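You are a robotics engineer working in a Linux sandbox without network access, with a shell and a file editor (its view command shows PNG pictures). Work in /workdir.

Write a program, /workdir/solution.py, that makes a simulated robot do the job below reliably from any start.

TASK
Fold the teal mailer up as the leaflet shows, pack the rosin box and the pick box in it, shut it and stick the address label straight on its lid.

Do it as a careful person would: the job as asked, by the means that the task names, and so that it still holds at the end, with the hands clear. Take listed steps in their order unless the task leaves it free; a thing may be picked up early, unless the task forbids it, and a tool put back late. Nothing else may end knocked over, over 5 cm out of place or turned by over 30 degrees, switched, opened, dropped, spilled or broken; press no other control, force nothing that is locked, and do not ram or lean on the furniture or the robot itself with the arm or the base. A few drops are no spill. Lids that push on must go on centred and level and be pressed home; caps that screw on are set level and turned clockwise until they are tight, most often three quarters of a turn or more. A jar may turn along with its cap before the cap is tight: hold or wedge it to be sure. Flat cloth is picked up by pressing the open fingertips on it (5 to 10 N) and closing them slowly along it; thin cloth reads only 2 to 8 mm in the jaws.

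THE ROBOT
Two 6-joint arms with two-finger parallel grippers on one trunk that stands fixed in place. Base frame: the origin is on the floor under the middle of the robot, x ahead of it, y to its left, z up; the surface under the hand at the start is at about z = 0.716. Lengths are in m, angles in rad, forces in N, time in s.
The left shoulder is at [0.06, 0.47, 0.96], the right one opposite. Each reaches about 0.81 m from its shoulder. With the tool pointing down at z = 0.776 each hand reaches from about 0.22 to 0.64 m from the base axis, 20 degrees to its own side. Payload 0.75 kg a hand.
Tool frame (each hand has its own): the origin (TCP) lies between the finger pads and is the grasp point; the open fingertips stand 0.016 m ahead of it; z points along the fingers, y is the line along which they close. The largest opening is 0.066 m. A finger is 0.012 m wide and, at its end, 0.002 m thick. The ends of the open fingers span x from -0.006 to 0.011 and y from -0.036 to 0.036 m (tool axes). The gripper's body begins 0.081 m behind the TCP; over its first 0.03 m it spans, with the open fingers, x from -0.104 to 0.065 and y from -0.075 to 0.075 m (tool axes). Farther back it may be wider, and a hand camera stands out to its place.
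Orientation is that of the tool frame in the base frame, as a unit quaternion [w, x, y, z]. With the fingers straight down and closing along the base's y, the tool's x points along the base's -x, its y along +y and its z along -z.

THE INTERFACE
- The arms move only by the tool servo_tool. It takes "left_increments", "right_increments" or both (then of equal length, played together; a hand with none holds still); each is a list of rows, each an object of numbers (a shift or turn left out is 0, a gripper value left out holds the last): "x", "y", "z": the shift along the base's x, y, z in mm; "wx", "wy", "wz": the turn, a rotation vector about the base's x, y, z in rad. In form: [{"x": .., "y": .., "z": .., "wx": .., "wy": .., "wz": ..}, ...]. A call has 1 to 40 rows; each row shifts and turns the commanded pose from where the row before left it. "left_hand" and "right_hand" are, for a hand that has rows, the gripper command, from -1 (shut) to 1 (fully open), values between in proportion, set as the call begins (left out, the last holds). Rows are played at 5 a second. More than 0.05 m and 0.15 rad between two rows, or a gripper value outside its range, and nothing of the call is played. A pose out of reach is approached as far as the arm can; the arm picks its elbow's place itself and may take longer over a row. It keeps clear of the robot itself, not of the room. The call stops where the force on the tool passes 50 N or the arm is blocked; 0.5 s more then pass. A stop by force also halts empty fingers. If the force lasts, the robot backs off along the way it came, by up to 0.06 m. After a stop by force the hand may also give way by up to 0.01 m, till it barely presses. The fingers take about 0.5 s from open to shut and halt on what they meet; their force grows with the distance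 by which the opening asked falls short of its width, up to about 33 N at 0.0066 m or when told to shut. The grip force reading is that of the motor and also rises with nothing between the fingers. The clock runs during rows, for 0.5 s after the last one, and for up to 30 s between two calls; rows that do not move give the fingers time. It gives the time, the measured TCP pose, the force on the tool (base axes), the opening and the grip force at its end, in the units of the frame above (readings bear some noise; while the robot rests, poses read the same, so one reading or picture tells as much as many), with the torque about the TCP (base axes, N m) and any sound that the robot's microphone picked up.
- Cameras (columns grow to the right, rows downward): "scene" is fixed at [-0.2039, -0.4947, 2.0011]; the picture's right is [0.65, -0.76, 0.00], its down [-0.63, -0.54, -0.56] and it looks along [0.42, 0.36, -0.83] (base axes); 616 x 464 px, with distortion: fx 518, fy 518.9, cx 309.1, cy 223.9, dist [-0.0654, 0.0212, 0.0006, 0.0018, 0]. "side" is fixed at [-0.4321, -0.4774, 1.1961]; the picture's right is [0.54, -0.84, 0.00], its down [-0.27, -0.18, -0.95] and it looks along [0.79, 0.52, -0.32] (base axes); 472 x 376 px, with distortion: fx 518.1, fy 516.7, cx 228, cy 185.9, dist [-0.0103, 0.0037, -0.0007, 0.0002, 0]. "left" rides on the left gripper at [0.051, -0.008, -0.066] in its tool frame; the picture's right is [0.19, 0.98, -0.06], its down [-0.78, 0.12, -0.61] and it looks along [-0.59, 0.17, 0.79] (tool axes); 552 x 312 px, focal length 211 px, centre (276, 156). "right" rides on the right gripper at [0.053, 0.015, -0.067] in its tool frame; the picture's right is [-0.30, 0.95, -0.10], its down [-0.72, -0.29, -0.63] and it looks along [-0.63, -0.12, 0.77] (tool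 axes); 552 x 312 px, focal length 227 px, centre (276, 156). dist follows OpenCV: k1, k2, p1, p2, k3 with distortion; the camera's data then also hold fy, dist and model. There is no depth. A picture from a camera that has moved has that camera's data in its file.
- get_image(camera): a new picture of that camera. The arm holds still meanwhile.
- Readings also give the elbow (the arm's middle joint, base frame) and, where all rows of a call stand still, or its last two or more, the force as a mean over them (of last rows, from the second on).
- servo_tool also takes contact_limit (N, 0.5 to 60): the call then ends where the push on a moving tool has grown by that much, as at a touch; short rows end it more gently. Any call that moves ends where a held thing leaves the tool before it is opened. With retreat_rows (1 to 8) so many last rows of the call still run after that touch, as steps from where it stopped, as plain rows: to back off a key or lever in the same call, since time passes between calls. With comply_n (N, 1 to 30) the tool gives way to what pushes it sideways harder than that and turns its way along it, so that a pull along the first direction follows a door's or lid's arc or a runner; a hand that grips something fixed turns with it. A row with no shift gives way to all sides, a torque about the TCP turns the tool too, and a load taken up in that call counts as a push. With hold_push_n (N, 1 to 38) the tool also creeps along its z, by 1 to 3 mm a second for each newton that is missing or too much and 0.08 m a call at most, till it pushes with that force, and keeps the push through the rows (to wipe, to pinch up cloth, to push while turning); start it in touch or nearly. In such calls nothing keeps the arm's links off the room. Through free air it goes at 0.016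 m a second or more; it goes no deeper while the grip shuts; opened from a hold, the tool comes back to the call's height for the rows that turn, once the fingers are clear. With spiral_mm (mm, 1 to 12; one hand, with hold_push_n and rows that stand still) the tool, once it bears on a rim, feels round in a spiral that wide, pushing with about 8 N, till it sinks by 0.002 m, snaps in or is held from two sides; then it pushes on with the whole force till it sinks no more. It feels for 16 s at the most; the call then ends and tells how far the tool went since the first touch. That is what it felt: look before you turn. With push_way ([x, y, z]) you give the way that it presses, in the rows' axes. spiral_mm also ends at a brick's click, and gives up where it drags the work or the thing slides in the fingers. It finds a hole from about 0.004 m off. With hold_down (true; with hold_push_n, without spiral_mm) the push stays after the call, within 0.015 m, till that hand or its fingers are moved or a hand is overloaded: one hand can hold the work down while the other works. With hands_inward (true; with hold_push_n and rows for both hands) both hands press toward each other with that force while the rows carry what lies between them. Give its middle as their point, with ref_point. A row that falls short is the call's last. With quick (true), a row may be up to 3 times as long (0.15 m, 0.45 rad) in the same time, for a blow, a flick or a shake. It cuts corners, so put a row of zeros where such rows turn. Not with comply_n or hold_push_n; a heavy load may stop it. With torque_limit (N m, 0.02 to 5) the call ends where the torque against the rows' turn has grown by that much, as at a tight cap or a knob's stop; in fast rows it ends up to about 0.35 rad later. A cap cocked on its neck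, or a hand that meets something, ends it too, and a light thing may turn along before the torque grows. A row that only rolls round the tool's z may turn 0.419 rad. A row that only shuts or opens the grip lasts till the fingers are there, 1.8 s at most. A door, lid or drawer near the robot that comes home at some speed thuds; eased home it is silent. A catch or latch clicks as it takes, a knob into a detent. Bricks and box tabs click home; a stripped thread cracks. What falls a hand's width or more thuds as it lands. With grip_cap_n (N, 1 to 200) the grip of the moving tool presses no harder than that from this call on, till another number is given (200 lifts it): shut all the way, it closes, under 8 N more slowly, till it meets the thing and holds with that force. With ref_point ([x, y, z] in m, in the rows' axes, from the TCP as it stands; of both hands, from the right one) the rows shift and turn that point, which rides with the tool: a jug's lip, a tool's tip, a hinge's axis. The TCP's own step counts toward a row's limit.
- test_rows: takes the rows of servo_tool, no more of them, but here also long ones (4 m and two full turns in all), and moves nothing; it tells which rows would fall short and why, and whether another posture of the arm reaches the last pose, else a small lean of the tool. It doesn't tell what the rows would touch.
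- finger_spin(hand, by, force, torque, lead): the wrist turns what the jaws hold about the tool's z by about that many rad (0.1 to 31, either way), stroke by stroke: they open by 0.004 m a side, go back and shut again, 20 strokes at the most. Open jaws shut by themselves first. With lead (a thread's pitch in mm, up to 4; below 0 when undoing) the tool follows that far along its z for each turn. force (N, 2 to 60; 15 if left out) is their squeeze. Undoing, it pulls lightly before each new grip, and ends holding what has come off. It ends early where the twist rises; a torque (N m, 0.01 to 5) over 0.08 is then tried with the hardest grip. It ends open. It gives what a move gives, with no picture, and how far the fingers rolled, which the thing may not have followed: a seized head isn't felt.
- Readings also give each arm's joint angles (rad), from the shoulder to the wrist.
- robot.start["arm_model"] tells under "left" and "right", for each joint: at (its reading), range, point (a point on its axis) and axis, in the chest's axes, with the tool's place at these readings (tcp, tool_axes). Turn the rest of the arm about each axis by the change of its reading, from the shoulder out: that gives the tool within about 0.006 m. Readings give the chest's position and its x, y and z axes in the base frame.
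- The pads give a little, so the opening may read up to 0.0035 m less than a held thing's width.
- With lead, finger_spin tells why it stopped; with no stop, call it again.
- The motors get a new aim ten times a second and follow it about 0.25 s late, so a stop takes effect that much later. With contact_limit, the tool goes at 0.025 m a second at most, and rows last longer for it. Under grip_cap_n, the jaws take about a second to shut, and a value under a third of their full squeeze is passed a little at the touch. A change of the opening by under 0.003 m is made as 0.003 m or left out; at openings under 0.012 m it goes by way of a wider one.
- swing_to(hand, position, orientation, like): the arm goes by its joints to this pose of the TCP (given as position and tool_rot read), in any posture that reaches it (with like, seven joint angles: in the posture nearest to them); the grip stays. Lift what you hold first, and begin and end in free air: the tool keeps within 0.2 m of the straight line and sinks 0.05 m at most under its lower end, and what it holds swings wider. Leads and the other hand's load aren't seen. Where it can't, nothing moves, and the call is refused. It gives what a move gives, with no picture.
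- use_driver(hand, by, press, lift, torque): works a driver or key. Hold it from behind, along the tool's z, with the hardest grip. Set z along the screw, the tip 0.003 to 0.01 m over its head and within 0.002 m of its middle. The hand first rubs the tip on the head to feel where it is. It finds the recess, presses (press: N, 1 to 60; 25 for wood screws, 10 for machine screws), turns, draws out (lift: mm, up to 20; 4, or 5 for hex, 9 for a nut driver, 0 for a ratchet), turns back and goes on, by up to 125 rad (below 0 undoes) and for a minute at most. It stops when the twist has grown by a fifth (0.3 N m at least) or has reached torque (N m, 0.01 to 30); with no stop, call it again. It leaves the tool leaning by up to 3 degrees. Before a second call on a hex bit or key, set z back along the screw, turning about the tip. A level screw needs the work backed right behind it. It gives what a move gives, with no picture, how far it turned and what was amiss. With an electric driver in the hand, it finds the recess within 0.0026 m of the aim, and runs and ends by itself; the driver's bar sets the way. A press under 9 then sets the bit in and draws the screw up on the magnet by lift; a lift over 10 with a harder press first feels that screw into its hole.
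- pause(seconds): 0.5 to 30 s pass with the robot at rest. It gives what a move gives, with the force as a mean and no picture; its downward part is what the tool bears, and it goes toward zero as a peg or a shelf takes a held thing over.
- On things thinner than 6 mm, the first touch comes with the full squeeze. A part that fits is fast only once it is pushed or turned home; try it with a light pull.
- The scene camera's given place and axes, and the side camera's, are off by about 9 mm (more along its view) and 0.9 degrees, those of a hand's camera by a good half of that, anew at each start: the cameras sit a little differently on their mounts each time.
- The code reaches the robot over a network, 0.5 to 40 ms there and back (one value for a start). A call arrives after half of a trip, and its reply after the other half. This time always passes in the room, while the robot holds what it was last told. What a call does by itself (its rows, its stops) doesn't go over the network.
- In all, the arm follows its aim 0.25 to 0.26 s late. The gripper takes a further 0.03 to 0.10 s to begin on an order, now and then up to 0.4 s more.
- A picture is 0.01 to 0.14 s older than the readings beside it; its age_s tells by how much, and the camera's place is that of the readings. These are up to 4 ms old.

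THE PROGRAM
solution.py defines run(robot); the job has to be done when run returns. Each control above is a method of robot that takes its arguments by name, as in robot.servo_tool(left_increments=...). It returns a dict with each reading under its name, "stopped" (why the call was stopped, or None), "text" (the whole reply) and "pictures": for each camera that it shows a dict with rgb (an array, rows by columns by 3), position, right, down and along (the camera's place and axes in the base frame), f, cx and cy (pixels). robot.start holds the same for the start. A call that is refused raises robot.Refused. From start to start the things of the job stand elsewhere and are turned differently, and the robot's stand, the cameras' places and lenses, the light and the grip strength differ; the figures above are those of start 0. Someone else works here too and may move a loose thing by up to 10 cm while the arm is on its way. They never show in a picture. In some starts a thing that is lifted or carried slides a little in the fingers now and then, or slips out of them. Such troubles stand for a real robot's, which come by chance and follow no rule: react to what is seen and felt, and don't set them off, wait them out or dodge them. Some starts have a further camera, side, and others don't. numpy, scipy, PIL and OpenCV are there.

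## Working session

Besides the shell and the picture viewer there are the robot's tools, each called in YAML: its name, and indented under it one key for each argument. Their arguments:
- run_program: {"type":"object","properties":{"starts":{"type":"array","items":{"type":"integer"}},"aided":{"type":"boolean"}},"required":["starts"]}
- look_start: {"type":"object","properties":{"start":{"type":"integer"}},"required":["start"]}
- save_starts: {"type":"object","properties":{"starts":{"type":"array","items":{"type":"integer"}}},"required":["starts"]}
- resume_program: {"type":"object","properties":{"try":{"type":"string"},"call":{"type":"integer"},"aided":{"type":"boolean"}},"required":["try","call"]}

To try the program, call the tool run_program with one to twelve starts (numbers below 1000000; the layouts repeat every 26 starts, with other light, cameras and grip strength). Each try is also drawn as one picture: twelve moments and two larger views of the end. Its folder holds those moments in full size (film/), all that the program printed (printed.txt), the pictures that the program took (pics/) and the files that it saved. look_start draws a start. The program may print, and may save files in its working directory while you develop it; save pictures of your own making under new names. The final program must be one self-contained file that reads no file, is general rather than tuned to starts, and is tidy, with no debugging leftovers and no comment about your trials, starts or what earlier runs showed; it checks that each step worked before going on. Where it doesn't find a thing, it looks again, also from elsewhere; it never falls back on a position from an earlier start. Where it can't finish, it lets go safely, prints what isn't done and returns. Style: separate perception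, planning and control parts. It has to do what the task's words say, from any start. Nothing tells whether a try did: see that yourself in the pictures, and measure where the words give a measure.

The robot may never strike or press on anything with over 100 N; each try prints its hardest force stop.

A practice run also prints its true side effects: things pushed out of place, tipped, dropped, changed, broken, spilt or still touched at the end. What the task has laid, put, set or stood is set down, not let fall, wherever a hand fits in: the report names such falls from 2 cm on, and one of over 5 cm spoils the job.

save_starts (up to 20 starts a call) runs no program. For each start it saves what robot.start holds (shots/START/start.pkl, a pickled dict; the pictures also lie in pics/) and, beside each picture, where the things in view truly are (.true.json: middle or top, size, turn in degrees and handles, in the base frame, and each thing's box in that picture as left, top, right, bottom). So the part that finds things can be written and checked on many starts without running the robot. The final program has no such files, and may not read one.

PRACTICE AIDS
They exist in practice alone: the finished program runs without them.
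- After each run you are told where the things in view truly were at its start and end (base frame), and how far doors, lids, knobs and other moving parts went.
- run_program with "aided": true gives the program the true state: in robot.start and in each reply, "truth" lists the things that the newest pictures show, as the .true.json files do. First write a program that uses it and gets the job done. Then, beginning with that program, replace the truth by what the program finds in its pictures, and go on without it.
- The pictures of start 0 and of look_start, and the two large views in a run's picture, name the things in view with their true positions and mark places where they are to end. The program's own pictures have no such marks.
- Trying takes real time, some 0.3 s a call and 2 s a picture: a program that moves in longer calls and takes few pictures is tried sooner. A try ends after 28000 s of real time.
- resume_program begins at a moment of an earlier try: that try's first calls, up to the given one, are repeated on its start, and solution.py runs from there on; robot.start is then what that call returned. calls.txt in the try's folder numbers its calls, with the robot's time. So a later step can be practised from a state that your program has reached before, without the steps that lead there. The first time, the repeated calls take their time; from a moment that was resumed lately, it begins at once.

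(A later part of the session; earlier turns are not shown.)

run_program:
  starts: [203,204,206,210,211,214,215,218,201,221,222,220]
  aided: true

```text
start 203: the program ran to its end; ended at 1236 s after 604 calls; force stops 0; side effects: none; picture: runs/110_start203/film.png
truly, at the start (base frame, m): teal mailer middle [0.341, -0.023, 0.723], turned -113.0 degrees; rosin box middle [0.285, 0.331, 0.733], turned -63.0 degrees; teal mailer inside top [0.345, -0.025, 0.725], turned -113.0 degrees; pick box middle [0.403, 0.319, 0.732], turned 114.0 degrees; address label middle [0.353, -0.3, 0.797], turned -114.0 degrees; teal mailer left inner wall middle [0.416, 0.156, 0.723], turned to 0.0 degrees (shut 90.0, open 0.0); teal mailer left wall top middle [0.403, 0.124, 0.723], turned to 0.0 degrees (shut 90.0, open 0.0); teal mailer left front ear middle [0.308, 0.114, 0.723], turned to -0.0 degrees (shut 90.0, open 0.0); teal mailer left outer wall middle [0.39, 0.092, 0.723], turned to -0.0 degrees (shut 90.0, open 0.0); teal mailer left back ear middle [0.463, 0.049, 0.723], turned to 0.0 degrees (shut 90.0, open 0.0); teal mailer front wall middle [0.263, 0.01, 0.723], turned to 0.0 degrees (shut 90.0, open 0.0); teal mailer right front ear middle [0.22, -0.096, 0.723], turned to -0.0 degrees (shut 90.0, open 0.0); teal mailer right outer wall middle [0.293, -0.139, 0.723], turned to -0.0 degrees (shut 90.0, open 0.0); teal mailer right wall top middle [0.28, -0.171, 0.723], turned to 0.0 degrees (shut 90.0, open 0.0); teal mailer back wall middle [0.42, -0.056, 0.723], turned to -0.0 degrees (shut 90.0, open 0.0); teal mailer right back ear middle [0.375, -0.161, 0.723], turned to 0.0 degrees (shut 90.0, open 0.0)
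truly, at the end (base frame, m): address label middle [0.387, 0.029, 0.785], turned -90.0 degrees; teal mailer left wall top middle [0.391, 0.135, 0.786], turned to 93.5 degrees (shut 90.0, open 0.0); teal mailer right wall top middle [0.387, -0.045, 0.786], turned to 93.2 degrees (shut 90.0, open 0.0); teal mailer left outer wall middle [0.391, 0.138, 0.755], turned to 89.6 degrees (shut 90.0, open 0.0); teal mailer right outer wall middle [0.387, -0.049, 0.755], turned to 89.6 degrees (shut 90.0, open 0.0); teal mailer left inner wall middle [0.391, 0.131, 0.755], turned to 85.9 degrees (shut 90.0, open 0.0); teal mailer left lid wing middle [0.392, 0.126, 0.761], turned to 92.7 degrees (shut 90.0, open 0.0); label feeder middle [0.39, -0.316, 0.759], turned -114.0 degrees; teal mailer right inner wall middle [0.387, -0.041, 0.755], turned to 86.1 degrees (shut 90.0, open 0.0); teal mailer right lid wing middle [0.388, -0.036, 0.761], turned to 93.0 degrees (shut 90.0, open 0.0); teal mailer lid middle [0.389, 0.045, 0.784], turned to 91.5 degrees (shut 90.0, open 0.0); teal mailer front wall middle [0.335, 0.046, 0.754], turned to 89.4 degrees (shut 90.0, open 0.0); teal mailer back wall middle [0.442, 0.044, 0.755], turned to 91.0 degrees (shut 90.0, open 0.0); mailer leaflet middle [0.622, 0.51, 0.854], turned -86.0 degrees
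truly, parts that move: teal mailer left inner wall turns from 90 (shut) to 0 (open) degrees: 0 at the start, -0.1 to 119.3 on the way, 85.9 at the end; teal mailer left wall top turns from 90 (shut) to 0 (open) degrees: 0 at the start, -0.3 to 95.2 on the way, 93.5 at the end; teal mailer left front ear turns from 90 (shut) to 0 (open) degrees: -0 at the start, -27.8 to 167.2 on the way, 90 at the end; teal mailer left outer wall turns from 90 (shut) to 0 (open) degrees: -0 at the start, -0.1 to 90.7 on the way, 89.6 at the end; teal mailer left back ear turns from 90 (shut) to 0 (open) degrees: 0 at the start, -34.6 to 166.4 on the way, 89.5 at the end; teal mailer front wall turns from 90 (shut) to 0 (open) degrees: 0 at the start, 0 to 148.5 on the way, 89.4 at the end; teal mailer right front ear turns from 90 (shut) to 0 (open) degrees: -0 at the start, -27.8 to 165.4 on the way, 89.5 at the end; teal mailer right outer wall turns from 90 (shut) to 0 (open) degrees: -0 at the start, -0.1 to 90.4 on the way, 89.6 at the end

start 204: the program ran to its end; ended at 1009 s after 501 calls; force stops 5, the hardest at 63 N; side effects: none; picture: runs/110_start204/film.png
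truly, at the start (base frame, m): teal mailer middle [0.292, -0.009, 0.714], turned -71.0 degrees; rosin box middle [0.306, 0.281, 0.722], turned -111.0 degrees; teal mailer inside top [0.296, -0.008, 0.715], turned -71.0 degrees; pick box middle [0.426, 0.253, 0.723], turned -73.0 degrees; address label middle [0.35, -0.343, 0.787], turned -78.0 degrees; teal mailer right inner wall middle [0.355, -0.193, 0.714], turned to 0.0 degrees (shut 90.0, open 0.0); teal mailer right wall top middle [0.344, -0.161, 0.714], turned to 0.0 degrees (shut 90.0, open 0.0); teal mailer right outer wall middle [0.332, -0.128, 0.714], turned to -0.0 degrees (shut 90.0, open 0.0); teal mailer right back ear middle [0.408, -0.09, 0.714], turned to 0.0 degrees (shut 90.0, open 0.0); label feeder middle [0.39, -0.334, 0.75], turned -78.0 degrees; teal mailer left lid wing middle [0.419, 0.145, 0.714], turned to 0.0 degrees (shut 90.0, open 0.0); teal mailer right front ear middle [0.249, -0.144, 0.714], turned to -0.0 degrees (shut 90.0, open 0.0); teal mailer right lid wing middle [0.487, -0.054, 0.714], turned to 0.0 degrees (shut 90.0, open 0.0); teal mailer left back ear middle [0.335, 0.125, 0.714], turned to 0.0 degrees (shut 90.0, open 0.0); teal mailer back wall middle [0.373, 0.018, 0.714], turned to -0.0 degrees (shut 90.0, open 0.0); mailer leaflet middle [0.581, 0.471, 0.845], turned -84.0 degrees
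truly, at the end (base frame, m): teal mailer middle [0.417, -0.017, 0.714], turned -92.0 degrees; rosin box middle [0.298, 0.363, 0.722], turned -111.0 degrees; teal mailer inside top [0.421, -0.017, 0.715], turned -92.0 degrees; pick box middle [0.41, 0.364, 0.723], turned -73.0 degrees; address label middle [0.35, -0.343, 0.787], turned -78.0 degrees; teal mailer left wall top middle [0.421, 0.115, 0.766], turned to 50.8 degrees (shut 90.0, open 0.0); label feeder middle [0.39, -0.334, 0.75], turned -78.0 degrees; teal mailer left inner wall middle [0.42, 0.085, 0.778], turned to 61.7 degrees (shut 90.0, open 0.0); teal mailer right inner wall middle [0.411, -0.211, 0.715], turned to -0.1 degrees (shut 90.0, open 0.0); teal mailer right lid wing middle [0.473, -0.124, 0.829], turned to 0.7 degrees (shut 90.0, open 0.0); teal mailer left lid wing middle [0.479, 0.086, 0.829], turned to 0.8 degrees (shut 90.0, open 0.0); teal mailer right wall top middle [0.412, -0.177, 0.715], turned to 0.2 degrees (shut 90.0, open 0.0); teal mailer left outer wall middle [0.42, 0.096, 0.738], turned to 50.9 degrees (shut 90.0, open 0.0); teal mailer right front ear middle [0.382, -0.105, 0.745], turned to 92.4 degrees (shut 90.0, open 0.0); teal mailer left front ear middle [0.388, 0.072, 0.745], turned to 94.2 degrees (shut 90.0, open 0.0); teal mailer right outer wall middle [0.413, -0.142, 0.714], turned to 0.7 degrees (shut 90.0, open 0.0)
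truly, parts that move: teal mailer right inner wall turns from 90 (shut) to 0 (open) degrees: 0 at the start, -0.2 to 0.2 on the way, -0.1 at the end; teal mailer right wall top turns from 90 (shut) to 0 (open) degrees: 0 at the start, 0 to 1.3 on the way, 0.2 at the end; teal mailer right outer wall turns from 90 (shut) to 0 (open) degrees: -0 at the start, -0.1 to 1.5 on the way, 0.7 at the end; teal mailer right back ear turns from 90 (shut) to 0 (open) degrees: 0 at the start, -30.5 to 165.3 on the way, 93.5 at the end; teal mailer left lid wing turns from 90 (shut) to 0 (open) degrees: 0 at the start, 0 to 0.8 on the way, 0.8 at the end; teal mailer right front ear turns from 90 (shut) to 0 (open) degrees: -0 at the start, -34.7 to 164.3 on the way, 92.4 at the end; teal mailer right lid wing turns from 90 (shut) to 0 (open) degrees: 0 at the start, -3.4 to 1.5 on the way, 0.7 at the end; teal mailer left back ear turns from 90 (shut) to 0 (open) degrees: 0 at the start, -32.8 to 165.8 on the way, 94.4 at the end
A try to roll the left side wall in went wrong: a move was cut short.
A try to roll the left side wall in went wrong: a move was cut short.
A try to roll the left side wall in went wrong: a move was cut short.
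A try to roll the left side wall in went wrong: a move was cut short.
A try to roll the left side wall in went wrong: a move was cut short.

start 206: the program ran to its end; ended at 769 s after 409 calls; force stops 0; side effects: none; picture: runs/110_start206/film.png
truly, at the start (base frame, m): teal mailer middle [0.315, -0.035, 0.729], turned -116.0 degrees; rosin box middle [0.33, 0.259, 0.738], turned -90.0 degrees; teal mailer inside top [0.319, -0.036, 0.73], turned -116.0 degrees; pick box middle [0.422, 0.28, 0.738], turned 9.0 degrees; address label middle [0.341, -0.385, 0.802], turned -74.0 degrees; teal mailer left inner wall middle [0.402, 0.139, 0.729], turned to 0.0 degrees (shut 90.0, open 0.0); teal mailer right back ear middle [0.34, -0.174, 0.729], turned to 0.0 degrees (shut 90.0, open 0.0); teal mailer left wall top middle [0.386, 0.109, 0.729], turned to 0.0 degrees (shut 90.0, open 0.0); teal mailer right outer wall middle [0.259, -0.146, 0.729], turned to -0.0 degrees (shut 90.0, open 0.0); teal mailer back wall middle [0.392, -0.073, 0.729], turned to -0.0 degrees (shut 90.0, open 0.0); teal mailer right wall top middle [0.244, -0.178, 0.729], turned to 0.0 degrees (shut 90.0, open 0.0); mailer leaflet middle [0.638, 0.4, 0.86], turned -95.0 degrees; teal mailer right lid wing middle [0.42, -0.204, 0.729], turned to 0.0 degrees (shut 90.0, open 0.0); teal mailer left outer wall middle [0.371, 0.077, 0.729], turned to -0.0 degrees (shut 90.0, open 0.0); teal mailer right inner wall middle [0.228, -0.208, 0.729], turned to 0.0 degrees (shut 90.0, open 0.0); teal mailer lid middle [0.467, -0.11, 0.729], turned to -0.0 degrees (shut 90.0, open 0.0)
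truly, at the end (base frame, m): teal mailer middle [0.415, -0.055, 0.729], turned -68.0 degrees; rosin box middle [0.27, 0.331, 0.738], turned -90.0 degrees; teal mailer inside top [0.419, -0.053, 0.73], turned -68.0 degrees; pick box middle [0.451, 0.329, 0.738], turned 9.0 degrees; address label middle [0.341, -0.385, 0.802], turned -74.0 degrees; label feeder middle [0.38, -0.374, 0.765], turned -74.0 degrees; teal mailer right inner wall middle [0.488, -0.234, 0.729], turned to 0.0 degrees (shut 90.0, open 0.0); teal mailer left inner wall middle [0.342, 0.125, 0.729], turned to -0.0 degrees (shut 90.0, open 0.0); teal mailer left wall top middle [0.355, 0.093, 0.729], turned to 0.2 degrees (shut 90.0, open 0.0); teal mailer right wall top middle [0.475, -0.203, 0.729], turned to -0.0 degrees (shut 90.0, open 0.0); teal mailer left front ear middle [0.294, 0.019, 0.729], turned to 0.0 degrees (shut 90.0, open 0.0); teal mailer right front ear middle [0.38, -0.192, 0.729], turned to 0.0 degrees (shut 90.0, open 0.0); teal mailer left outer wall middle [0.368, 0.061, 0.729], turned to 0.0 degrees (shut 90.0, open 0.0); teal mailer right outer wall middle [0.462, -0.17, 0.729], turned to 0.0 degrees (shut 90.0, open 0.0); teal mailer left back ear middle [0.447, 0.075, 0.753], turned to 40.1 degrees (shut 90.0, open 0.0); teal mailer right back ear middle [0.535, -0.129, 0.738], turned to 0.0 degrees (shut 90.0, open 0.0)
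truly, parts that move: teal mailer left inner wall turns from 90 (shut) to 0 (open) degrees: 0 at the start, 0 to 0 on the way, -0 at the end; teal mailer right back ear turns from 90 (shut) to 0 (open) degrees: 0 at the start, 0 to 0 on the way, 0 at the end; teal mailer left wall top turns from 90 (shut) to 0 (open) degrees: 0 at the start, 0 to 0.2 on the way, 0.2 at the end; teal mailer right outer wall turns from 90 (shut) to 0 (open) degrees: -0 at the start, -0 to -0 on the way, 0 at the end; teal mailer back wall turns from 90 (shut) to 0 (open) degrees: -0 at the start, -0 to 23.8 on the way, 17.5 at the end; teal mailer right wall top turns from 90 (shut) to 0 (open) degrees: 0 at the start, 0 to 0.2 on the way, -0 at the end; teal mailer right lid wing turns from 90 (shut) to 0 (open) degrees: 0 at the start, 0 to 0 on the way, 0 at the end; teal mailer left outer wall turns from 90 (shut) to 0 (open) degrees: -0 at the start, -0 to -0 on the way, 0 at the end
A try to raise the back wall went wrong: the back crease is at 17 degrees.
A try to raise the back wall went wrong: the back crease is at 18 degrees.
A try to raise the back wall went wrong: the back crease is at 18 degrees.
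A try to raise the back wall went wrong: the back crease is at 19 degrees.
A try to raise the back wall went wrong: the back crease is at 19 degrees.

start 210: the program ran to its end; ended at 1562 s after 757 calls; force stops 0; side effects: none; picture: runs/110_start210/film.png
truly, at the start (base frame, m): teal mailer middle [0.346, -0.091, 0.73], turned -128.0 degrees; rosin box middle [0.319, 0.278, 0.74], turned -120.0 degrees; teal mailer inside top [0.349, -0.094, 0.732], turned -128.0 degrees; pick box middle [0.414, 0.218, 0.738], turned -131.0 degrees; address label middle [0.234, -0.382, 0.804], turned -88.0 degrees; teal mailer left front ear middle [0.35, 0.05, 0.73], turned to -0.0 degrees (shut 90.0, open 0.0); teal mailer right outer wall middle [0.269, -0.19, 0.73], turned to -0.0 degrees (shut 90.0, open 0.0); teal mailer right back ear middle [0.342, -0.233, 0.73], turned to 0.0 degrees (shut 90.0, open 0.0); teal mailer right wall top middle [0.248, -0.217, 0.73], turned to 0.0 degrees (shut 90.0, open 0.0); teal mailer left wall top middle [0.444, 0.035, 0.73], turned to 0.0 degrees (shut 90.0, open 0.0); teal mailer left inner wall middle [0.465, 0.062, 0.73], turned to 0.0 degrees (shut 90.0, open 0.0); teal mailer left outer wall middle [0.423, 0.007, 0.73], turned to -0.0 degrees (shut 90.0, open 0.0); teal mailer right front ear middle [0.21, -0.129, 0.73], turned to -0.0 degrees (shut 90.0, open 0.0); teal mailer back wall middle [0.413, -0.144, 0.73], turned to -0.0 degrees (shut 90.0, open 0.0); teal mailer right inner wall middle [0.227, -0.244, 0.73], turned to 0.0 degrees (shut 90.0, open 0.0); teal mailer front wall middle [0.279, -0.039, 0.73], turned to 0.0 degrees (shut 90.0, open 0.0)
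truly, at the end (base frame, m): address label middle [0.404, -0.002, 0.793], turned -88.0 degrees; teal mailer left wall top middle [0.408, 0.107, 0.793], turned to 93.2 degrees (shut 90.0, open 0.0); teal mailer right wall top middle [0.406, -0.074, 0.793], turned to 93.2 degrees (shut 90.0, open 0.0); teal mailer left outer wall middle [0.408, 0.11, 0.762], turned to 89.6 degrees (shut 90.0, open 0.0); teal mailer right outer wall middle [0.406, -0.077, 0.762], turned to 89.6 degrees (shut 90.0, open 0.0); teal mailer left inner wall middle [0.408, 0.103, 0.762], turned to 86.2 degrees (shut 90.0, open 0.0); teal mailer left lid wing middle [0.409, 0.097, 0.768], turned to 95.1 degrees (shut 90.0, open 0.0); label feeder middle [0.309, -0.375, 0.766], turned -74.0 degrees; teal mailer right inner wall middle [0.406, -0.07, 0.762], turned to 86.2 degrees (shut 90.0, open 0.0); teal mailer right lid wing middle [0.408, -0.064, 0.768], turned to 93.8 degrees (shut 90.0, open 0.0); teal mailer lid middle [0.407, 0.017, 0.791], turned to 91.5 degrees (shut 90.0, open 0.0); teal mailer front wall middle [0.353, 0.017, 0.761], turned to 89.4 degrees (shut 90.0, open 0.0); teal mailer back wall middle [0.46, 0.016, 0.762], turned to 91.0 degrees (shut 90.0, open 0.0); mailer leaflet middle [0.649, 0.289, 0.861], turned -116.0 degrees
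truly, parts that move: teal mailer left front ear turns from 90 (shut) to 0 (open) degrees: -0 at the start, -28.8 to 165.9 on the way, 89.5 at the end; teal mailer right outer wall turns from 90 (shut) to 0 (open) degrees: -0 at the start, -0.1 to 90.5 on the way, 89.6 at the end; teal mailer right back ear turns from 90 (shut) to 0 (open) degrees: 0 at the start, -31.2 to 164.9 on the way, 89.5 at the end; teal mailer right wall top turns from 90 (shut) to 0 (open) degrees: 0 at the start, -0.3 to 94.7 on the way, 93.2 at the end; teal mailer left wall top turns from 90 (shut) to 0 (open) degrees: 0 at the start, -0.2 to 96.9 on the way, 93.2 at the end; teal mailer left inner wall turns from 90 (shut) to 0 (open) degrees: 0 at the start, -0.1 to 118.9 on the way, 86.2 at the end; teal mailer left outer wall turns from 90 (shut) to 0 (open) degrees: -0 at the start, -2 to 91.1 on the way, 89.6 at the end; teal mailer right front ear turns from 90 (shut) to 0 (open) degrees: -0 at the start, -28.8 to 164.4 on the way, 89.5 at the end
A try to fold the back wall went wrong: the pick box is not where it was.

start 211: the program ran to its end; ended at 1300 s after 636 calls; force stops 0; side effects: none; picture: runs/110_start211/film.png
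truly, at the start (base frame, m): teal mailer middle [0.329, -0.173, 0.724], turned -88.0 degrees; rosin box middle [0.344, 0.181, 0.733], turned -124.0 degrees; teal mailer inside top [0.333, -0.173, 0.726], turned -88.0 degrees; pick box middle [0.439, 0.17, 0.732], turned 140.0 degrees; address label middle [0.272, -0.466, 0.798], turned -111.0 degrees; teal mailer left inner wall middle [0.322, 0.021, 0.724], turned to 0.0 degrees (shut 90.0, open 0.0); teal mailer left wall top middle [0.323, -0.014, 0.724], turned to 0.0 degrees (shut 90.0, open 0.0); teal mailer left outer wall middle [0.324, -0.049, 0.724], turned to -0.0 degrees (shut 90.0, open 0.0); teal mailer left back ear middle [0.409, -0.057, 0.724], turned to 0.0 degrees (shut 90.0, open 0.0); teal mailer left front ear middle [0.241, -0.063, 0.724], turned to -0.0 degrees (shut 90.0, open 0.0); teal mailer left lid wing middle [0.495, -0.062, 0.724], turned to 0.0 degrees (shut 90.0, open 0.0); teal mailer back wall middle [0.415, -0.17, 0.724], turned to -0.0 degrees (shut 90.0, open 0.0); teal mailer right outer wall middle [0.334, -0.298, 0.724], turned to -0.0 degrees (shut 90.0, open 0.0); teal mailer front wall middle [0.244, -0.177, 0.724], turned to 0.0 degrees (shut 90.0, open 0.0); teal mailer right back ear middle [0.417, -0.284, 0.724], turned to 0.0 degrees (shut 90.0, open 0.0); teal mailer right wall top middle [0.335, -0.333, 0.724], turned to 0.0 degrees (shut 90.0, open 0.0)
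truly, at the end (base frame, m): address label middle [0.385, -0.016, 0.787], turned -87.0 degrees; teal mailer left wall top middle [0.385, 0.09, 0.787], turned to 93.3 degrees (shut 90.0, open 0.0); teal mailer right wall top middle [0.385, -0.09, 0.787], turned to 93.3 degrees (shut 90.0, open 0.0); teal mailer left outer wall middle [0.385, 0.093, 0.756], turned to 89.6 degrees (shut 90.0, open 0.0); teal mailer right outer wall middle [0.385, -0.094, 0.756], turned to 89.6 degrees (shut 90.0, open 0.0); teal mailer left inner wall middle [0.385, 0.086, 0.756], turned to 86.1 degrees (shut 90.0, open 0.0); teal mailer left lid wing middle [0.386, 0.081, 0.762], turned to 92.5 degrees (shut 90.0, open 0.0); teal mailer right inner wall middle [0.385, -0.087, 0.756], turned to 86.1 degrees (shut 90.0, open 0.0); teal mailer right lid wing middle [0.386, -0.081, 0.762], turned to 93.1 degrees (shut 90.0, open 0.0); teal mailer lid middle [0.386, 0.0, 0.785], turned to 91.5 degrees (shut 90.0, open 0.0); teal mailer front wall middle [0.331, 0.0, 0.755], turned to 89.4 degrees (shut 90.0, open 0.0); teal mailer back wall middle [0.439, 0.0, 0.756], turned to 91.0 degrees (shut 90.0, open 0.0); label feeder middle [0.348, -0.493, 0.76], turned -95.0 degrees
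truly, parts that move: teal mailer left inner wall turns from 90 (shut) to 0 (open) degrees: 0 at the start, -0.1 to 113.1 on the way, 86.1 at the end; teal mailer left wall top turns from 90 (shut) to 0 (open) degrees: 0 at the start, -1.1 to 95.6 on the way, 93.3 at the end; teal mailer left outer wall turns from 90 (shut) to 0 (open) degrees: -0 at the start, -0.1 to 90.7 on the way, 89.6 at the end; teal mailer left back ear turns from 90 (shut) to 0 (open) degrees: 0 at the start, -34.6 to 166.9 on the way, 89.5 at the end; teal mailer left front ear turns from 90 (shut) to 0 (open) degrees: -0 at the start, -42.1 to 166.5 on the way, 89.5 at the end; teal mailer left lid wing turns from 90 (shut) to 0 (open) degrees: 0 at the start, -1.7 to 165.8 on the way, 92.5 at the end; teal mailer back wall turns from 90 (shut) to 0 (open) degrees: -0 at the start, -0 to 149.7 on the way, 91 at the end; teal mailer right outer wall turns from 90 (shut) to 0 (open) degrees: -0 at the start, -0.1 to 90.5 on the way, 89.6 at the end

start 214: the program ran to its end; ended at 1343 s after 656 calls; force stops 0; side effects: none; picture: runs/110_start214/film.png
truly, at the start (base frame, m): teal mailer middle [0.29, -0.133, 0.719], turned -85.0 degrees; rosin box middle [0.231, 0.133, 0.729], turned -71.0 degrees; teal mailer inside top [0.294, -0.132, 0.721], turned -85.0 degrees; pick box middle [0.398, 0.095, 0.728], turned -173.0 degrees; address label middle [0.273, -0.479, 0.793], turned -59.0 degrees; label feeder middle [0.308, -0.459, 0.755], turned -59.0 degrees; teal mailer left back ear middle [0.364, -0.012, 0.719], turned to 0.0 degrees (shut 90.0, open 0.0); teal mailer left outer wall middle [0.279, -0.008, 0.719], turned to -0.0 degrees (shut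 90.0, open 0.0); teal mailer left wall top middle [0.276, 0.027, 0.719], turned to 0.0 degrees (shut 90.0, open 0.0); teal mailer left inner wall middle [0.273, 0.061, 0.719], turned to 0.0 degrees (shut 90.0, open 0.0); teal mailer left lid wing middle [0.45, -0.013, 0.719], turned to 0.0 degrees (shut 90.0, open 0.0); teal mailer right inner wall middle [0.307, -0.326, 0.719], turned to 0.0 degrees (shut 90.0, open 0.0); teal mailer right wall top middle [0.304, -0.292, 0.719], turned to 0.0 degrees (shut 90.0, open 0.0); teal mailer back wall middle [0.375, -0.125, 0.719], turned to -0.0 degrees (shut 90.0, open 0.0); teal mailer left front ear middle [0.196, -0.027, 0.719], turned to -0.0 degrees (shut 90.0, open 0.0); teal mailer right outer wall middle [0.301, -0.257, 0.719], turned to -0.0 degrees (shut 90.0, open 0.0)
truly, at the end (base frame, m): address label middle [0.345, -0.035, 0.782], turned -87.0 degrees; teal mailer left wall top middle [0.341, 0.071, 0.782], turned to 93.2 degrees (shut 90.0, open 0.0); teal mailer right wall top middle [0.347, -0.11, 0.782], turned to 93.4 degrees (shut 90.0, open 0.0); teal mailer left outer wall middle [0.341, 0.074, 0.751], turned to 89.6 degrees (shut 90.0, open 0.0); teal mailer right outer wall middle [0.347, -0.113, 0.751], turned to 89.6 degrees (shut 90.0, open 0.0); teal mailer left inner wall middle [0.341, 0.067, 0.751], turned to 86.2 degrees (shut 90.0, open 0.0); teal mailer left lid wing middle [0.342, 0.062, 0.757], turned to 91.7 degrees (shut 90.0, open 0.0); teal mailer right inner wall middle [0.347, -0.106, 0.751], turned to 85.9 degrees (shut 90.0, open 0.0); teal mailer right lid wing middle [0.348, -0.101, 0.757], turned to 91.6 degrees (shut 90.0, open 0.0); label feeder middle [0.308, -0.459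, 0.755], turned -59.0 degrees; teal mailer lid middle [0.344, -0.019, 0.78], turned to 91.5 degrees (shut 90.0, open 0.0); teal mailer front wall middle [0.289, -0.021, 0.75], turned to 89.4 degrees (shut 90.0, open 0.0); mailer leaflet middle [0.533, 0.399, 0.85], turned -88.0 degrees
truly, parts that move: teal mailer left back ear turns from 90 (shut) to 0 (open) degrees: 0 at the start, -31.8 to 166 on the way, 89.5 at the end; teal mailer left outer wall turns from 90 (shut) to 0 (open) degrees: -0 at the start, -0.1 to 90.4 on the way, 89.6 at the end; teal mailer left wall top turns from 90 (shut) to 0 (open) degrees: 0 at the start, -0.7 to 95 on the way, 93.2 at the end; teal mailer left inner wall turns from 90 (shut) to 0 (open) degrees: 0 at the start, -0.1 to 118.9 on the way, 86.2 at the end; teal mailer left lid wing turns from 90 (shut) to 0 (open) degrees: 0 at the start, -15.4 to 164.5 on the way, 91.7 at the end; teal mailer right inner wall turns from 90 (shut) to 0 (open) degrees: 0 at the start, -0.1 to 113.1 on the way, 85.9 at the end; teal mailer right wall top turns from 90 (shut) to 0 (open) degrees: 0 at the start, -0.3 to 98.6 on the way, 93.4 at the end; teal mailer back wall turns from 90 (shut) to 0 (open) degrees: -0 at the start, -0 to 149 on the way, 91 at the end

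start 215: the program ran to its end; ended at 1273 s after 618 calls; force stops 0; side effects: none; picture: runs/110_start215/film.png
truly, at the start (base frame, m): teal mailer middle [0.283, -0.007, 0.722], turned -63.0 degrees; rosin box middle [0.273, 0.249, 0.731], turned -117.0 degrees; teal mailer inside top [0.287, -0.005, 0.724], turned -63.0 degrees; pick box middle [0.363, 0.273, 0.731], turned -54.0 degrees; address label middle [0.373, -0.358, 0.796], turned -94.0 degrees; teal mailer right inner wall middle [0.372, -0.18, 0.722], turned to 0.0 degrees (shut 90.0, open 0.0); teal mailer right wall top middle [0.356, -0.149, 0.722], turned to 0.0 degrees (shut 90.0, open 0.0); teal mailer right outer wall middle [0.34, -0.118, 0.722], turned to -0.0 degrees (shut 90.0, open 0.0); teal mailer right back ear middle [0.41, -0.07, 0.722], turned to 0.0 degrees (shut 90.0, open 0.0); teal mailer right front ear middle [0.26, -0.147, 0.722], turned to -0.0 degrees (shut 90.0, open 0.0); teal mailer left lid wing middle [0.386, 0.164, 0.722], turned to 0.0 degrees (shut 90.0, open 0.0); label feeder middle [0.414, -0.362, 0.758], turned -94.0 degrees; teal mailer left back ear middle [0.306, 0.133, 0.722], turned to 0.0 degrees (shut 90.0, open 0.0); teal mailer right lid wing middle [0.482, -0.023, 0.722], turned to 0.0 degrees (shut 90.0, open 0.0); teal mailer back wall middle [0.359, 0.032, 0.722], turned to -0.0 degrees (shut 90.0, open 0.0); teal mailer left wall top middle [0.21, 0.135, 0.722], turned to 0.0 degrees (shut 90.0, open 0.0)
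truly, at the end (base frame, m): address label middle [0.357, -0.022, 0.785], turned -88.0 degrees; teal mailer left wall top middle [0.351, 0.086, 0.785], turned to 92.9 degrees (shut 90.0, open 0.0); teal mailer right wall top middle [0.36, -0.094, 0.785], turned to 93.4 degrees (shut 90.0, open 0.0); teal mailer left outer wall middle [0.35, 0.089, 0.754], turned to 89.6 degrees (shut 90.0, open 0.0); teal mailer right outer wall middle [0.36, -0.098, 0.754], turned to 89.6 degrees (shut 90.0, open 0.0); teal mailer left inner wall middle [0.351, 0.082, 0.754], turned to 86.4 degrees (shut 90.0, open 0.0); teal mailer left lid wing middle [0.352, 0.077, 0.76], turned to 92.1 degrees (shut 90.0, open 0.0); teal mailer right inner wall middle [0.36, -0.09, 0.754], turned to 85.9 degrees (shut 90.0, open 0.0); teal mailer right lid wing middle [0.361, -0.085, 0.76], turned to 92.4 degrees (shut 90.0, open 0.0); label feeder middle [0.414, -0.362, 0.758], turned -94.0 degrees; teal mailer lid middle [0.356, -0.004, 0.783], turned to 91.5 degrees (shut 90.0, open 0.0); teal mailer front wall middle [0.301, -0.007, 0.753], turned to 89.4 degrees (shut 90.0, open 0.0); mailer leaflet middle [0.535, 0.46, 0.853], turned -88.0 degrees
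truly, parts that move: teal mailer right inner wall turns from 90 (shut) to 0 (open) degrees: 0 at the start, 0 to 119 on the way, 85.9 at the end; teal mailer right wall top turns from 90 (shut) to 0 (open) degrees: 0 at the start, -0.2 to 95.6 on the way, 93.4 at the end; teal mailer right outer wall turns from 90 (shut) to 0 (open) degrees: -0 at the start, -0.1 to 90.4 on the way, 89.6 at the end; teal mailer right back ear turns from 90 (shut) to 0 (open) degrees: 0 at the start, -31.8 to 166.1 on the way, 89.5 at the end; teal mailer right front ear turns from 90 (shut) to 0 (open) degrees: -0 at the start, -25.2 to 163.8 on the way, 89.5 at the end; teal mailer left lid wing turns from 90 (shut) to 0 (open) degrees: 0 at the start, -15.5 to 164.7 on the way, 92.1 at the end; teal mailer left back ear turns from 90 (shut) to 0 (open) degrees: 0 at the start, -34.8 to 165.2 on the way, 89.5 at the end; teal mailer right lid wing turns from 90 (shut) to 0 (open) degrees: 0 at the start, -2.2 to 165.4 on the way, 92.4 at the end

start 218: the program ran to its end; ended at 1237 s after 600 calls; force stops 0; side effects: none; picture: runs/110_start218/film.png
truly, at the start (base frame, m): teal mailer middle [0.298, 0.086, 0.724], turned -125.0 degrees; rosin box middle [0.242, 0.283, 0.734], turned -93.0 degrees; teal mailer inside top [0.301, 0.084, 0.726], turned -125.0 degrees; pick box middle [0.332, 0.329, 0.734], turned -100.0 degrees; address label middle [0.336, -0.336, 0.798], turned -102.0 degrees; teal mailer right back ear middle [0.3, -0.055, 0.724], turned to 0.0 degrees (shut 90.0, open 0.0); teal mailer right lid wing middle [0.375, -0.098, 0.724], turned to 0.0 degrees (shut 90.0, open 0.0); teal mailer back wall middle [0.368, 0.036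, 0.724], turned to -0.0 degrees (shut 90.0, open 0.0); teal mailer lid middle [0.436, -0.012, 0.724], turned to -0.0 degrees (shut 90.0, open 0.0); teal mailer right outer wall middle [0.225, -0.016, 0.724], turned to -0.0 degrees (shut 90.0, open 0.0); mailer leaflet middle [0.557, 0.493, 0.856], turned -95.0 degrees; teal mailer tuck flap middle [0.501, -0.059, 0.724], turned to -0.0 degrees (shut 90.0, open 0.0); teal mailer right inner wall middle [0.185, -0.072, 0.724], turned to 0.0 degrees (shut 90.0, open 0.0); teal mailer left lid wing middle [0.497, 0.073, 0.724], turned to 0.0 degrees (shut 90.0, open 0.0); teal mailer left back ear middle [0.432, 0.13, 0.724], turned to 0.0 degrees (shut 90.0, open 0.0); teal mailer front wall middle [0.229, 0.136, 0.724], turned to 0.0 degrees (shut 90.0, open 0.0)
truly, at the end (base frame, m): address label middle [0.377, 0.002, 0.787], turned -81.0 degrees; teal mailer left wall top middle [0.365, 0.111, 0.787], turned to 93.1 degrees (shut 90.0, open 0.0); teal mailer right wall top middle [0.385, -0.068, 0.787], turned to 93.7 degrees (shut 90.0, open 0.0); label feeder middle [0.376, -0.344, 0.76], turned -102.0 degrees; teal mailer left outer wall middle [0.364, 0.115, 0.756], turned to 89.6 degrees (shut 90.0, open 0.0); teal mailer right outer wall middle [0.385, -0.071, 0.756], turned to 89.6 degrees (shut 90.0, open 0.0); teal mailer left inner wall middle [0.365, 0.108, 0.756], turned to 86.3 degrees (shut 90.0, open 0.0); teal mailer left lid wing middle [0.367, 0.103, 0.762], turned to 91.9 degrees (shut 90.0, open 0.0); teal mailer right inner wall middle [0.385, -0.064, 0.756], turned to 85.6 degrees (shut 90.0, open 0.0); teal mailer right lid wing middle [0.385, -0.059, 0.762], turned to 92.6 degrees (shut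 90.0, open 0.0); teal mailer lid middle [0.375, 0.022, 0.785], turned to 91.5 degrees (shut 90.0, open 0.0); teal mailer front wall middle [0.321, 0.016, 0.756], turned to 89.4 degrees (shut 90.0, open 0.0); teal mailer tuck flap middle [0.324, 0.016, 0.755], turned to 88.1 degrees (shut 90.0, open 0.0); mailer leaflet middle [0.557, 0.493, 0.856], turned -95.0 degrees
truly, parts that move: teal mailer right back ear turns from 90 (shut) to 0 (open) degrees: 0 at the start, -31.2 to 166.7 on the way, 89.5 at the end; teal mailer right lid wing turns from 90 (shut) to 0 (open) degrees: 0 at the start, -16.1 to 166.6 on the way, 92.6 at the end; teal mailer back wall turns from 90 (shut) to 0 (open) degrees: -0 at the start, -0 to 149.3 on the way, 91 at the end; teal mailer lid turns from 90 (shut) to 0 (open) degrees: -0 at the start, -4 to 91.5 on the way, 91.5 at the end; teal mailer right outer wall turns from 90 (shut) to 0 (open) degrees: -0 at the start, -0.1 to 90.5 on the way, 89.6 at the end; teal mailer tuck flap turns from 90 (shut) to 0 (open) degrees: -0 at the start, -0 to 126 on the way, 88.1 at the end; teal mailer right inner wall turns from 90 (shut) to 0 (open) degrees: 0 at the start, 0 to 119.1 on the way, 85.6 at the end; teal mailer left lid wing turns from 90 (shut) to 0 (open) degrees: 0 at the start, -0.5 to 165.5 on the way, 91.9 at the end

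start 201: the program ran to its end; ended at 1303 s after 629 calls; force stops 0; side effects: none; picture: runs/110_start201/film.png
truly, at the start (base frame, m): teal mailer middle [0.309, 0.104, 0.723], turned -87.0 degrees; rosin box middle [0.378, 0.304, 0.732], turned -77.0 degrees; teal mailer inside top [0.313, 0.104, 0.724], turned -87.0 degrees; pick box middle [0.477, 0.3, 0.732], turned -99.0 degrees; address label middle [0.271, -0.239, 0.796], turned -125.0 degrees; teal mailer left inner wall middle [0.297, 0.298, 0.723], turned to 0.0 degrees (shut 90.0, open 0.0); teal mailer left wall top middle [0.299, 0.264, 0.723], turned to 0.0 degrees (shut 90.0, open 0.0); teal mailer left back ear middle [0.386, 0.223, 0.723], turned to 0.0 degrees (shut 90.0, open 0.0); teal mailer left outer wall middle [0.301, 0.229, 0.723], turned to -0.0 degrees (shut 90.0, open 0.0); teal mailer right outer wall middle [0.316, -0.021, 0.723], turned to -0.0 degrees (shut 90.0, open 0.0); teal mailer left lid wing middle [0.472, 0.219, 0.723], turned to 0.0 degrees (shut 90.0, open 0.0); teal mailer right wall top middle [0.318, -0.055, 0.723], turned to 0.0 degrees (shut 90.0, open 0.0); teal mailer right front ear middle [0.232, -0.014, 0.723], turned to -0.0 degrees (shut 90.0, open 0.0); teal mailer right inner wall middle [0.32, -0.09, 0.723], turned to 0.0 degrees (shut 90.0, open 0.0); teal mailer left front ear middle [0.218, 0.213, 0.723], turned to -0.0 degrees (shut 90.0, open 0.0); teal mailer right back ear middle [0.4, -0.004, 0.723], turned to 0.0 degrees (shut 90.0, open 0.0)
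truly, at the end (base frame, m): address label middle [0.41, 0.003, 0.786], turned -80.0 degrees; label feeder middle [0.304, -0.262, 0.759], turned -125.0 degrees; teal mailer right wall top middle [0.423, -0.069, 0.786], turned to 93.6 degrees (shut 90.0, open 0.0); teal mailer left wall top middle [0.389, 0.108, 0.786], turned to 93.0 degrees (shut 90.0, open 0.0); teal mailer right outer wall middle [0.424, -0.072, 0.755], turned to 89.6 degrees (shut 90.0, open 0.0); teal mailer left outer wall middle [0.389, 0.112, 0.755], turned to 89.6 degrees (shut 90.0, open 0.0); teal mailer right inner wall middle [0.422, -0.065, 0.754], turned to 85.7 degrees (shut 90.0, open 0.0); teal mailer right lid wing middle [0.422, -0.06, 0.76], turned to 92.8 degrees (shut 90.0, open 0.0); teal mailer left inner wall middle [0.39, 0.105, 0.754], turned to 86.4 degrees (shut 90.0, open 0.0); teal mailer left lid wing middle [0.392, 0.099, 0.76], turned to 92.8 degrees (shut 90.0, open 0.0); teal mailer lid middle [0.407, 0.02, 0.783], turned to 91.5 degrees (shut 90.0, open 0.0); teal mailer front wall middle [0.353, 0.01, 0.754], turned to 89.4 degrees (shut 90.0, open 0.0); teal mailer tuck flap middle [0.356, 0.01, 0.753], turned to 88.1 degrees (shut 90.0, open 0.0); teal mailer back wall middle [0.459, 0.03, 0.754], turned to 91.0 degrees (shut 90.0, open 0.0)
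truly, parts that move: teal mailer left inner wall turns from 90 (shut) to 0 (open) degrees: 0 at the start, -0.1 to 118.9 on the way, 86.4 at the end; teal mailer left wall top turns from 90 (shut) to 0 (open) degrees: 0 at the start, -0.2 to 95 on the way, 93 at the end; teal mailer left back ear turns from 90 (shut) to 0 (open) degrees: 0 at the start, -32.9 to 165.7 on the way, 89.5 at the end; teal mailer left outer wall turns from 90 (shut) to 0 (open) degrees: -0 at the start, -0.1 to 90.6 on the way, 89.6 at the end; teal mailer right outer wall turns from 90 (shut) to 0 (open) degrees: -0 at the start, -0.1 to 90.5 on the way, 89.6 at the end; teal mailer left lid wing turns from 90 (shut) to 0 (open) degrees: 0 at the start, -0.9 to 165.5 on the way, 92.8 at the end; teal mailer right wall top turns from 90 (shut) to 0 (open) degrees: 0 at the start, -0.6 to 98.3 on the way, 93.6 at the end; teal mailer right front ear turns from 90 (shut) to 0 (open) degrees: -0 at the start, -53.5 to 167 on the way, 89.5 at the end

start 221: the program ran to its end; ended at 1289 s after 618 calls; force stops 0; side effects: none; picture: runs/110_start221/film.png
truly, at the start (base frame, m): teal mailer middle [0.331, 0.014, 0.727], turned -101.0 degrees; rosin box middle [0.228, 0.272, 0.736], turned -67.0 degrees; teal mailer inside top [0.335, 0.014, 0.729], turned -101.0 degrees; pick box middle [0.398, 0.339, 0.735], turned 32.0 degrees; address label middle [0.462, -0.254, 0.801], turned -101.0 degrees; teal mailer right outer wall middle [0.308, -0.109, 0.727], turned to -0.0 degrees (shut 90.0, open 0.0); teal mailer left inner wall middle [0.366, 0.205, 0.727], turned to 0.0 degrees (shut 90.0, open 0.0); teal mailer right wall top middle [0.301, -0.143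, 0.727], turned to 0.0 degrees (shut 90.0, open 0.0); teal mailer right back ear middle [0.393, -0.113, 0.727], turned to 0.0 degrees (shut 90.0, open 0.0); teal mailer right inner wall middle [0.295, -0.177, 0.727], turned to 0.0 degrees (shut 90.0, open 0.0); teal mailer left wall top middle [0.36, 0.171, 0.727], turned to 0.0 degrees (shut 90.0, open 0.0); teal mailer right front ear middle [0.227, -0.082, 0.727], turned to -0.0 degrees (shut 90.0, open 0.0); teal mailer back wall middle [0.415, -0.001, 0.727], turned to -0.0 degrees (shut 90.0, open 0.0); teal mailer left outer wall middle [0.354, 0.137, 0.727], turned to -0.0 degrees (shut 90.0, open 0.0); teal mailer left back ear middle [0.434, 0.111, 0.727], turned to 0.0 degrees (shut 90.0, open 0.0); teal mailer right lid wing middle [0.478, -0.12, 0.727], turned to 0.0 degrees (shut 90.0, open 0.0)
truly, at the end (base frame, m): address label middle [0.385, 0.029, 0.79], turned -87.0 degrees; teal mailer left wall top middle [0.382, 0.139, 0.79], turned to 94.2 degrees (shut 90.0, open 0.0); teal mailer right wall top middle [0.387, -0.041, 0.79], turned to 93.7 degrees (shut 90.0, open 0.0); teal mailer left outer wall middle [0.382, 0.143, 0.759], turned to 89.6 degrees (shut 90.0, open 0.0); teal mailer left inner wall middle [0.383, 0.136, 0.759], turned to 85.1 degrees (shut 90.0, open 0.0); teal mailer right outer wall middle [0.387, -0.044, 0.759], turned to 89.6 degrees (shut 90.0, open 0.0); teal mailer left lid wing middle [0.384, 0.13, 0.765], turned to 92.5 degrees (shut 90.0, open 0.0); teal mailer right inner wall middle [0.387, -0.037, 0.759], turned to 85.6 degrees (shut 90.0, open 0.0); teal mailer right lid wing middle [0.388, -0.032, 0.765], turned to 91.7 degrees (shut 90.0, open 0.0);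 label feeder middle [0.502, -0.262, 0.763], turned -101.0 degrees; teal mailer lid middle [0.385, 0.049, 0.788], turned to 91.5 degrees (shut 90.0, open 0.0); teal mailer front wall middle [0.33, 0.048, 0.758], turned to 89.4 degrees (shut 90.0, open 0.0); teal mailer back wall middle [0.438, 0.051, 0.759], turned to 91.0 degrees (shut 90.0, open 0.0); mailer leaflet middle [0.55, 0.561, 0.858], turned -75.0 degrees
truly, parts that move: teal mailer right outer wall turns from 90 (shut) to 0 (open) degrees: -0 at the start, -0.1 to 90.5 on the way, 89.6 at the end; teal mailer left inner wall turns from 90 (shut) to 0 (open) degrees: 0 at the start, 0 to 119.3 on the way, 85.1 at the end; teal mailer right wall top turns from 90 (shut) to 0 (open) degrees: 0 at the start, -0.1 to 98.1 on the way, 93.7 at the end; teal mailer right back ear turns from 90 (shut) to 0 (open) degrees: 0 at the start, -33.7 to 165.2 on the way, 89.5 at the end; teal mailer right inner wall turns from 90 (shut) to 0 (open) degrees: 0 at the start, -0.1 to 107.8 on the way, 85.6 at the end; teal mailer left wall top turns from 90 (shut) to 0 (open) degrees: 0 at the start, -0.1 to 97 on the way, 94.2 at the end; teal mailer right front ear turns from 90 (shut) to 0 (open) degrees: -0 at the start, -25.7 to 166.2 on the way, 89.5 at the end; teal mailer back wall turns from 90 (shut) to 0 (open) degrees: -0 at the start, -0 to 149.5 on the way, 91 at the end

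start 222: the program ran to its end; ended at 1349 s after 669 calls; force stops 0; side effects: none; picture: runs/110_start222/film.png
truly, at the start (base frame, m): teal mailer middle [0.314, -0.022, 0.718], turned -128.0 degrees; rosin box middle [0.353, 0.271, 0.728], turned -127.0 degrees; teal mailer inside top [0.317, -0.025, 0.719], turned -128.0 degrees; pick box middle [0.474, 0.27, 0.726], turned 116.0 degrees; address label middle [0.277, -0.346, 0.792], turned -104.0 degrees; teal mailer right back ear middle [0.309, -0.164, 0.718], turned to 0.0 degrees (shut 90.0, open 0.0); teal mailer back wall middle [0.381, -0.075, 0.718], turned to -0.0 degrees (shut 90.0, open 0.0); teal mailer right outer wall middle [0.237, -0.12, 0.718], turned to -0.0 degrees (shut 90.0, open 0.0); teal mailer right lid wing middle [0.382, -0.21, 0.718], turned to 0.0 degrees (shut 90.0, open 0.0); teal mailer left front ear middle [0.319, 0.119, 0.718], turned to -0.0 degrees (shut 90.0, open 0.0); teal mailer left inner wall middle [0.435, 0.13, 0.718], turned to 0.0 degrees (shut 90.0, open 0.0); teal mailer lid middle [0.447, -0.127, 0.718], turned to -0.0 degrees (shut 90.0, open 0.0); teal mailer left wall top middle [0.413, 0.103, 0.718], turned to 0.0 degrees (shut 90.0, open 0.0); teal mailer right wall top middle [0.215, -0.147, 0.718], turned to 0.0 degrees (shut 90.0, open 0.0); teal mailer left outer wall middle [0.392, 0.076, 0.718], turned to -0.0 degrees (shut 90.0, open 0.0); teal mailer right inner wall middle [0.194, -0.174, 0.718], turned to 0.0 degrees (shut 90.0, open 0.0)
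truly, at the end (base frame, m): address label middle [0.4, -0.01, 0.78], turned -89.0 degrees; teal mailer left wall top middle [0.398, 0.098, 0.781], turned to 93.3 degrees (shut 90.0, open 0.0); teal mailer right wall top middle [0.398, -0.082, 0.781], turned to 93.3 degrees (shut 90.0, open 0.0); label feeder middle [0.346, -0.364, 0.754], turned -91.0 degrees; teal mailer left outer wall middle [0.398, 0.101, 0.75], turned to 89.6 degrees (shut 90.0, open 0.0); teal mailer right outer wall middle [0.399, -0.086, 0.75], turned to 89.6 degrees (shut 90.0, open 0.0); teal mailer left inner wall middle [0.398, 0.094, 0.75], turned to 86.1 degrees (shut 90.0, open 0.0); teal mailer left lid wing middle [0.399, 0.089, 0.756], turned to 92.2 degrees (shut 90.0, open 0.0); teal mailer right inner wall middle [0.398, -0.079, 0.75], turned to 86.0 degrees (shut 90.0, open 0.0); teal mailer right lid wing middle [0.4, -0.073, 0.756], turned to 93.2 degrees (shut 90.0, open 0.0); teal mailer lid middle [0.398, 0.008, 0.779], turned to 91.5 degrees (shut 90.0, open 0.0); teal mailer front wall middle [0.344, 0.008, 0.749], turned to 89.4 degrees (shut 90.0, open 0.0); mailer leaflet middle [0.747, 0.382, 0.849], turned -105.0 degrees
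truly, parts that move: teal mailer right back ear turns from 90 (shut) to 0 (open) degrees: 0 at the start, -32.2 to 166.2 on the way, 89.5 at the end; teal mailer back wall turns from 90 (shut) to 0 (open) degrees: -0 at the start, -0 to 149.7 on the way, 91 at the end; teal mailer right outer wall turns from 90 (shut) to 0 (open) degrees: -0 at the start, -0.1 to 90.5 on the way, 89.6 at the end; teal mailer right lid wing turns from 90 (shut) to 0 (open) degrees: 0 at the start, -1.4 to 167.1 on the way, 93.2 at the end; teal mailer left front ear turns from 90 (shut) to 0 (open) degrees: -0 at the start, -22.4 to 166.2 on the way, 89.5 at the end; teal mailer left inner wall turns from 90 (shut) to 0 (open) degrees: 0 at the start, -0.2 to 119.5 on the way, 86.1 at the end; teal mailer lid turns from 90 (shut) to 0 (open) degrees: -0 at the start, -3.7 to 91.5 on the way, 91.5 at the end; teal mailer left wall top turns from 90 (shut) to 0 (open) degrees: 0 at the start, -0.2 to 95 on the way, 93.3 at the end
A try to find the label went wrong: the label is not where it was.

start 220: the program ran to its end; ended at 1410 s after 673 calls; force stops 0; side effects: none; picture: runs/110_start220/film.png
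truly, at the start (base frame, m): teal mailer middle [0.293, -0.004, 0.716], turned -66.0 degrees; rosin box middle [0.268, 0.266, 0.725], turned -104.0 degrees; teal mailer inside top [0.297, -0.002, 0.717], turned -66.0 degrees; pick box middle [0.361, 0.269, 0.724], turned -63.0 degrees; address label middle [0.381, -0.346, 0.789], turned -74.0 degrees; teal mailer left lid wing middle [0.404, 0.162, 0.716], turned to 0.0 degrees (shut 90.0, open 0.0); teal mailer left back ear middle [0.323, 0.134, 0.716], turned to 0.0 degrees (shut 90.0, open 0.0); teal mailer right front ear middle [0.263, -0.142, 0.716], turned to -0.0 degrees (shut 90.0, open 0.0); teal mailer front wall middle [0.215, -0.039, 0.716], turned to 0.0 degrees (shut 90.0, open 0.0); teal mailer right outer wall middle [0.345, -0.118, 0.716], turned to -0.0 degrees (shut 90.0, open 0.0); teal mailer right wall top middle [0.359, -0.15, 0.716], turned to 0.0 degrees (shut 90.0, open 0.0); teal mailer left inner wall middle [0.213, 0.173, 0.716], turned to 0.0 degrees (shut 90.0, open 0.0); teal mailer left wall top middle [0.227, 0.142, 0.716], turned to 0.0 degrees (shut 90.0, open 0.0); teal mailer right back ear middle [0.417, -0.073, 0.716], turned to 0.0 degrees (shut 90.0, open 0.0); teal mailer back wall middle [0.371, 0.031, 0.716], turned to -0.0 degrees (shut 90.0, open 0.0); teal mailer right inner wall middle [0.373, -0.181, 0.716], turned to 0.0 degrees (shut 90.0, open 0.0)
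truly, at the end (base frame, m): address label middle [0.401, 0.008, 0.779], turned -89.0 degrees; teal mailer right wall top middle [0.401, -0.064, 0.779], turned to 93.8 degrees (shut 90.0, open 0.0); teal mailer left wall top middle [0.399, 0.116, 0.779], turned to 93.2 degrees (shut 90.0, open 0.0); teal mailer right outer wall middle [0.401, -0.068, 0.748], turned to 89.6 degrees (shut 90.0, open 0.0); teal mailer left outer wall middle [0.399, 0.119, 0.748], turned to 89.6 degrees (shut 90.0, open 0.0); teal mailer right inner wall middle [0.401, -0.06, 0.747], turned to 85.5 degrees (shut 90.0, open 0.0); teal mailer right lid wing middle [0.402, -0.054, 0.753], turned to 94.0 degrees (shut 90.0, open 0.0); label feeder middle [0.42, -0.335, 0.752], turned -74.0 degrees; teal mailer left inner wall middle [0.399, 0.112, 0.747], turned to 86.1 degrees (shut 90.0, open 0.0); teal mailer left lid wing middle [0.401, 0.107, 0.753], turned to 92.9 degrees (shut 90.0, open 0.0); teal mailer lid middle [0.401, 0.026, 0.776], turned to 91.5 degrees (shut 90.0, open 0.0); teal mailer front wall middle [0.346, 0.025, 0.747], turned to 89.4 degrees (shut 90.0, open 0.0); teal mailer back wall middle [0.454, 0.026, 0.747], turned to 91.0 degrees (shut 90.0, open 0.0); mailer leaflet middle [0.544, 0.549, 0.847], turned -93.0 degrees
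truly, parts that move: teal mailer left lid wing turns from 90 (shut) to 0 (open) degrees: 0 at the start, 0 to 166.8 on the way, 92.9 at the end; teal mailer left back ear turns from 90 (shut) to 0 (open) degrees: 0 at the start, -27.8 to 164.3 on the way, 89.5 at the end; teal mailer right front ear turns from 90 (shut) to 0 (open) degrees: -0 at the start, -25.5 to 171.6 on the way, 89.5 at the end; teal mailer front wall turns from 90 (shut) to 0 (open) degrees: 0 at the start, 0 to 147.4 on the way, 89.4 at the end; teal mailer right outer wall turns from 90 (shut) to 0 (open) degrees: -0 at the start, -0.1 to 90.6 on the way, 89.6 at the end; teal mailer right wall top turns from 90 (shut) to 0 (open) degrees: 0 at the start, -0.3 to 98.6 on the way, 93.8 at the end; teal mailer left inner wall turns from 90 (shut) to 0 (open) degrees: 0 at the start, 0 to 113.2 on the way, 86.1 at the end; teal mailer left wall top turns from 90 (shut) to 0 (open) degrees: 0 at the start, -0.2 to 97.5 on the way, 93.2 at the end
A try to raise the back wall went wrong: the pick box is not where it was.
```

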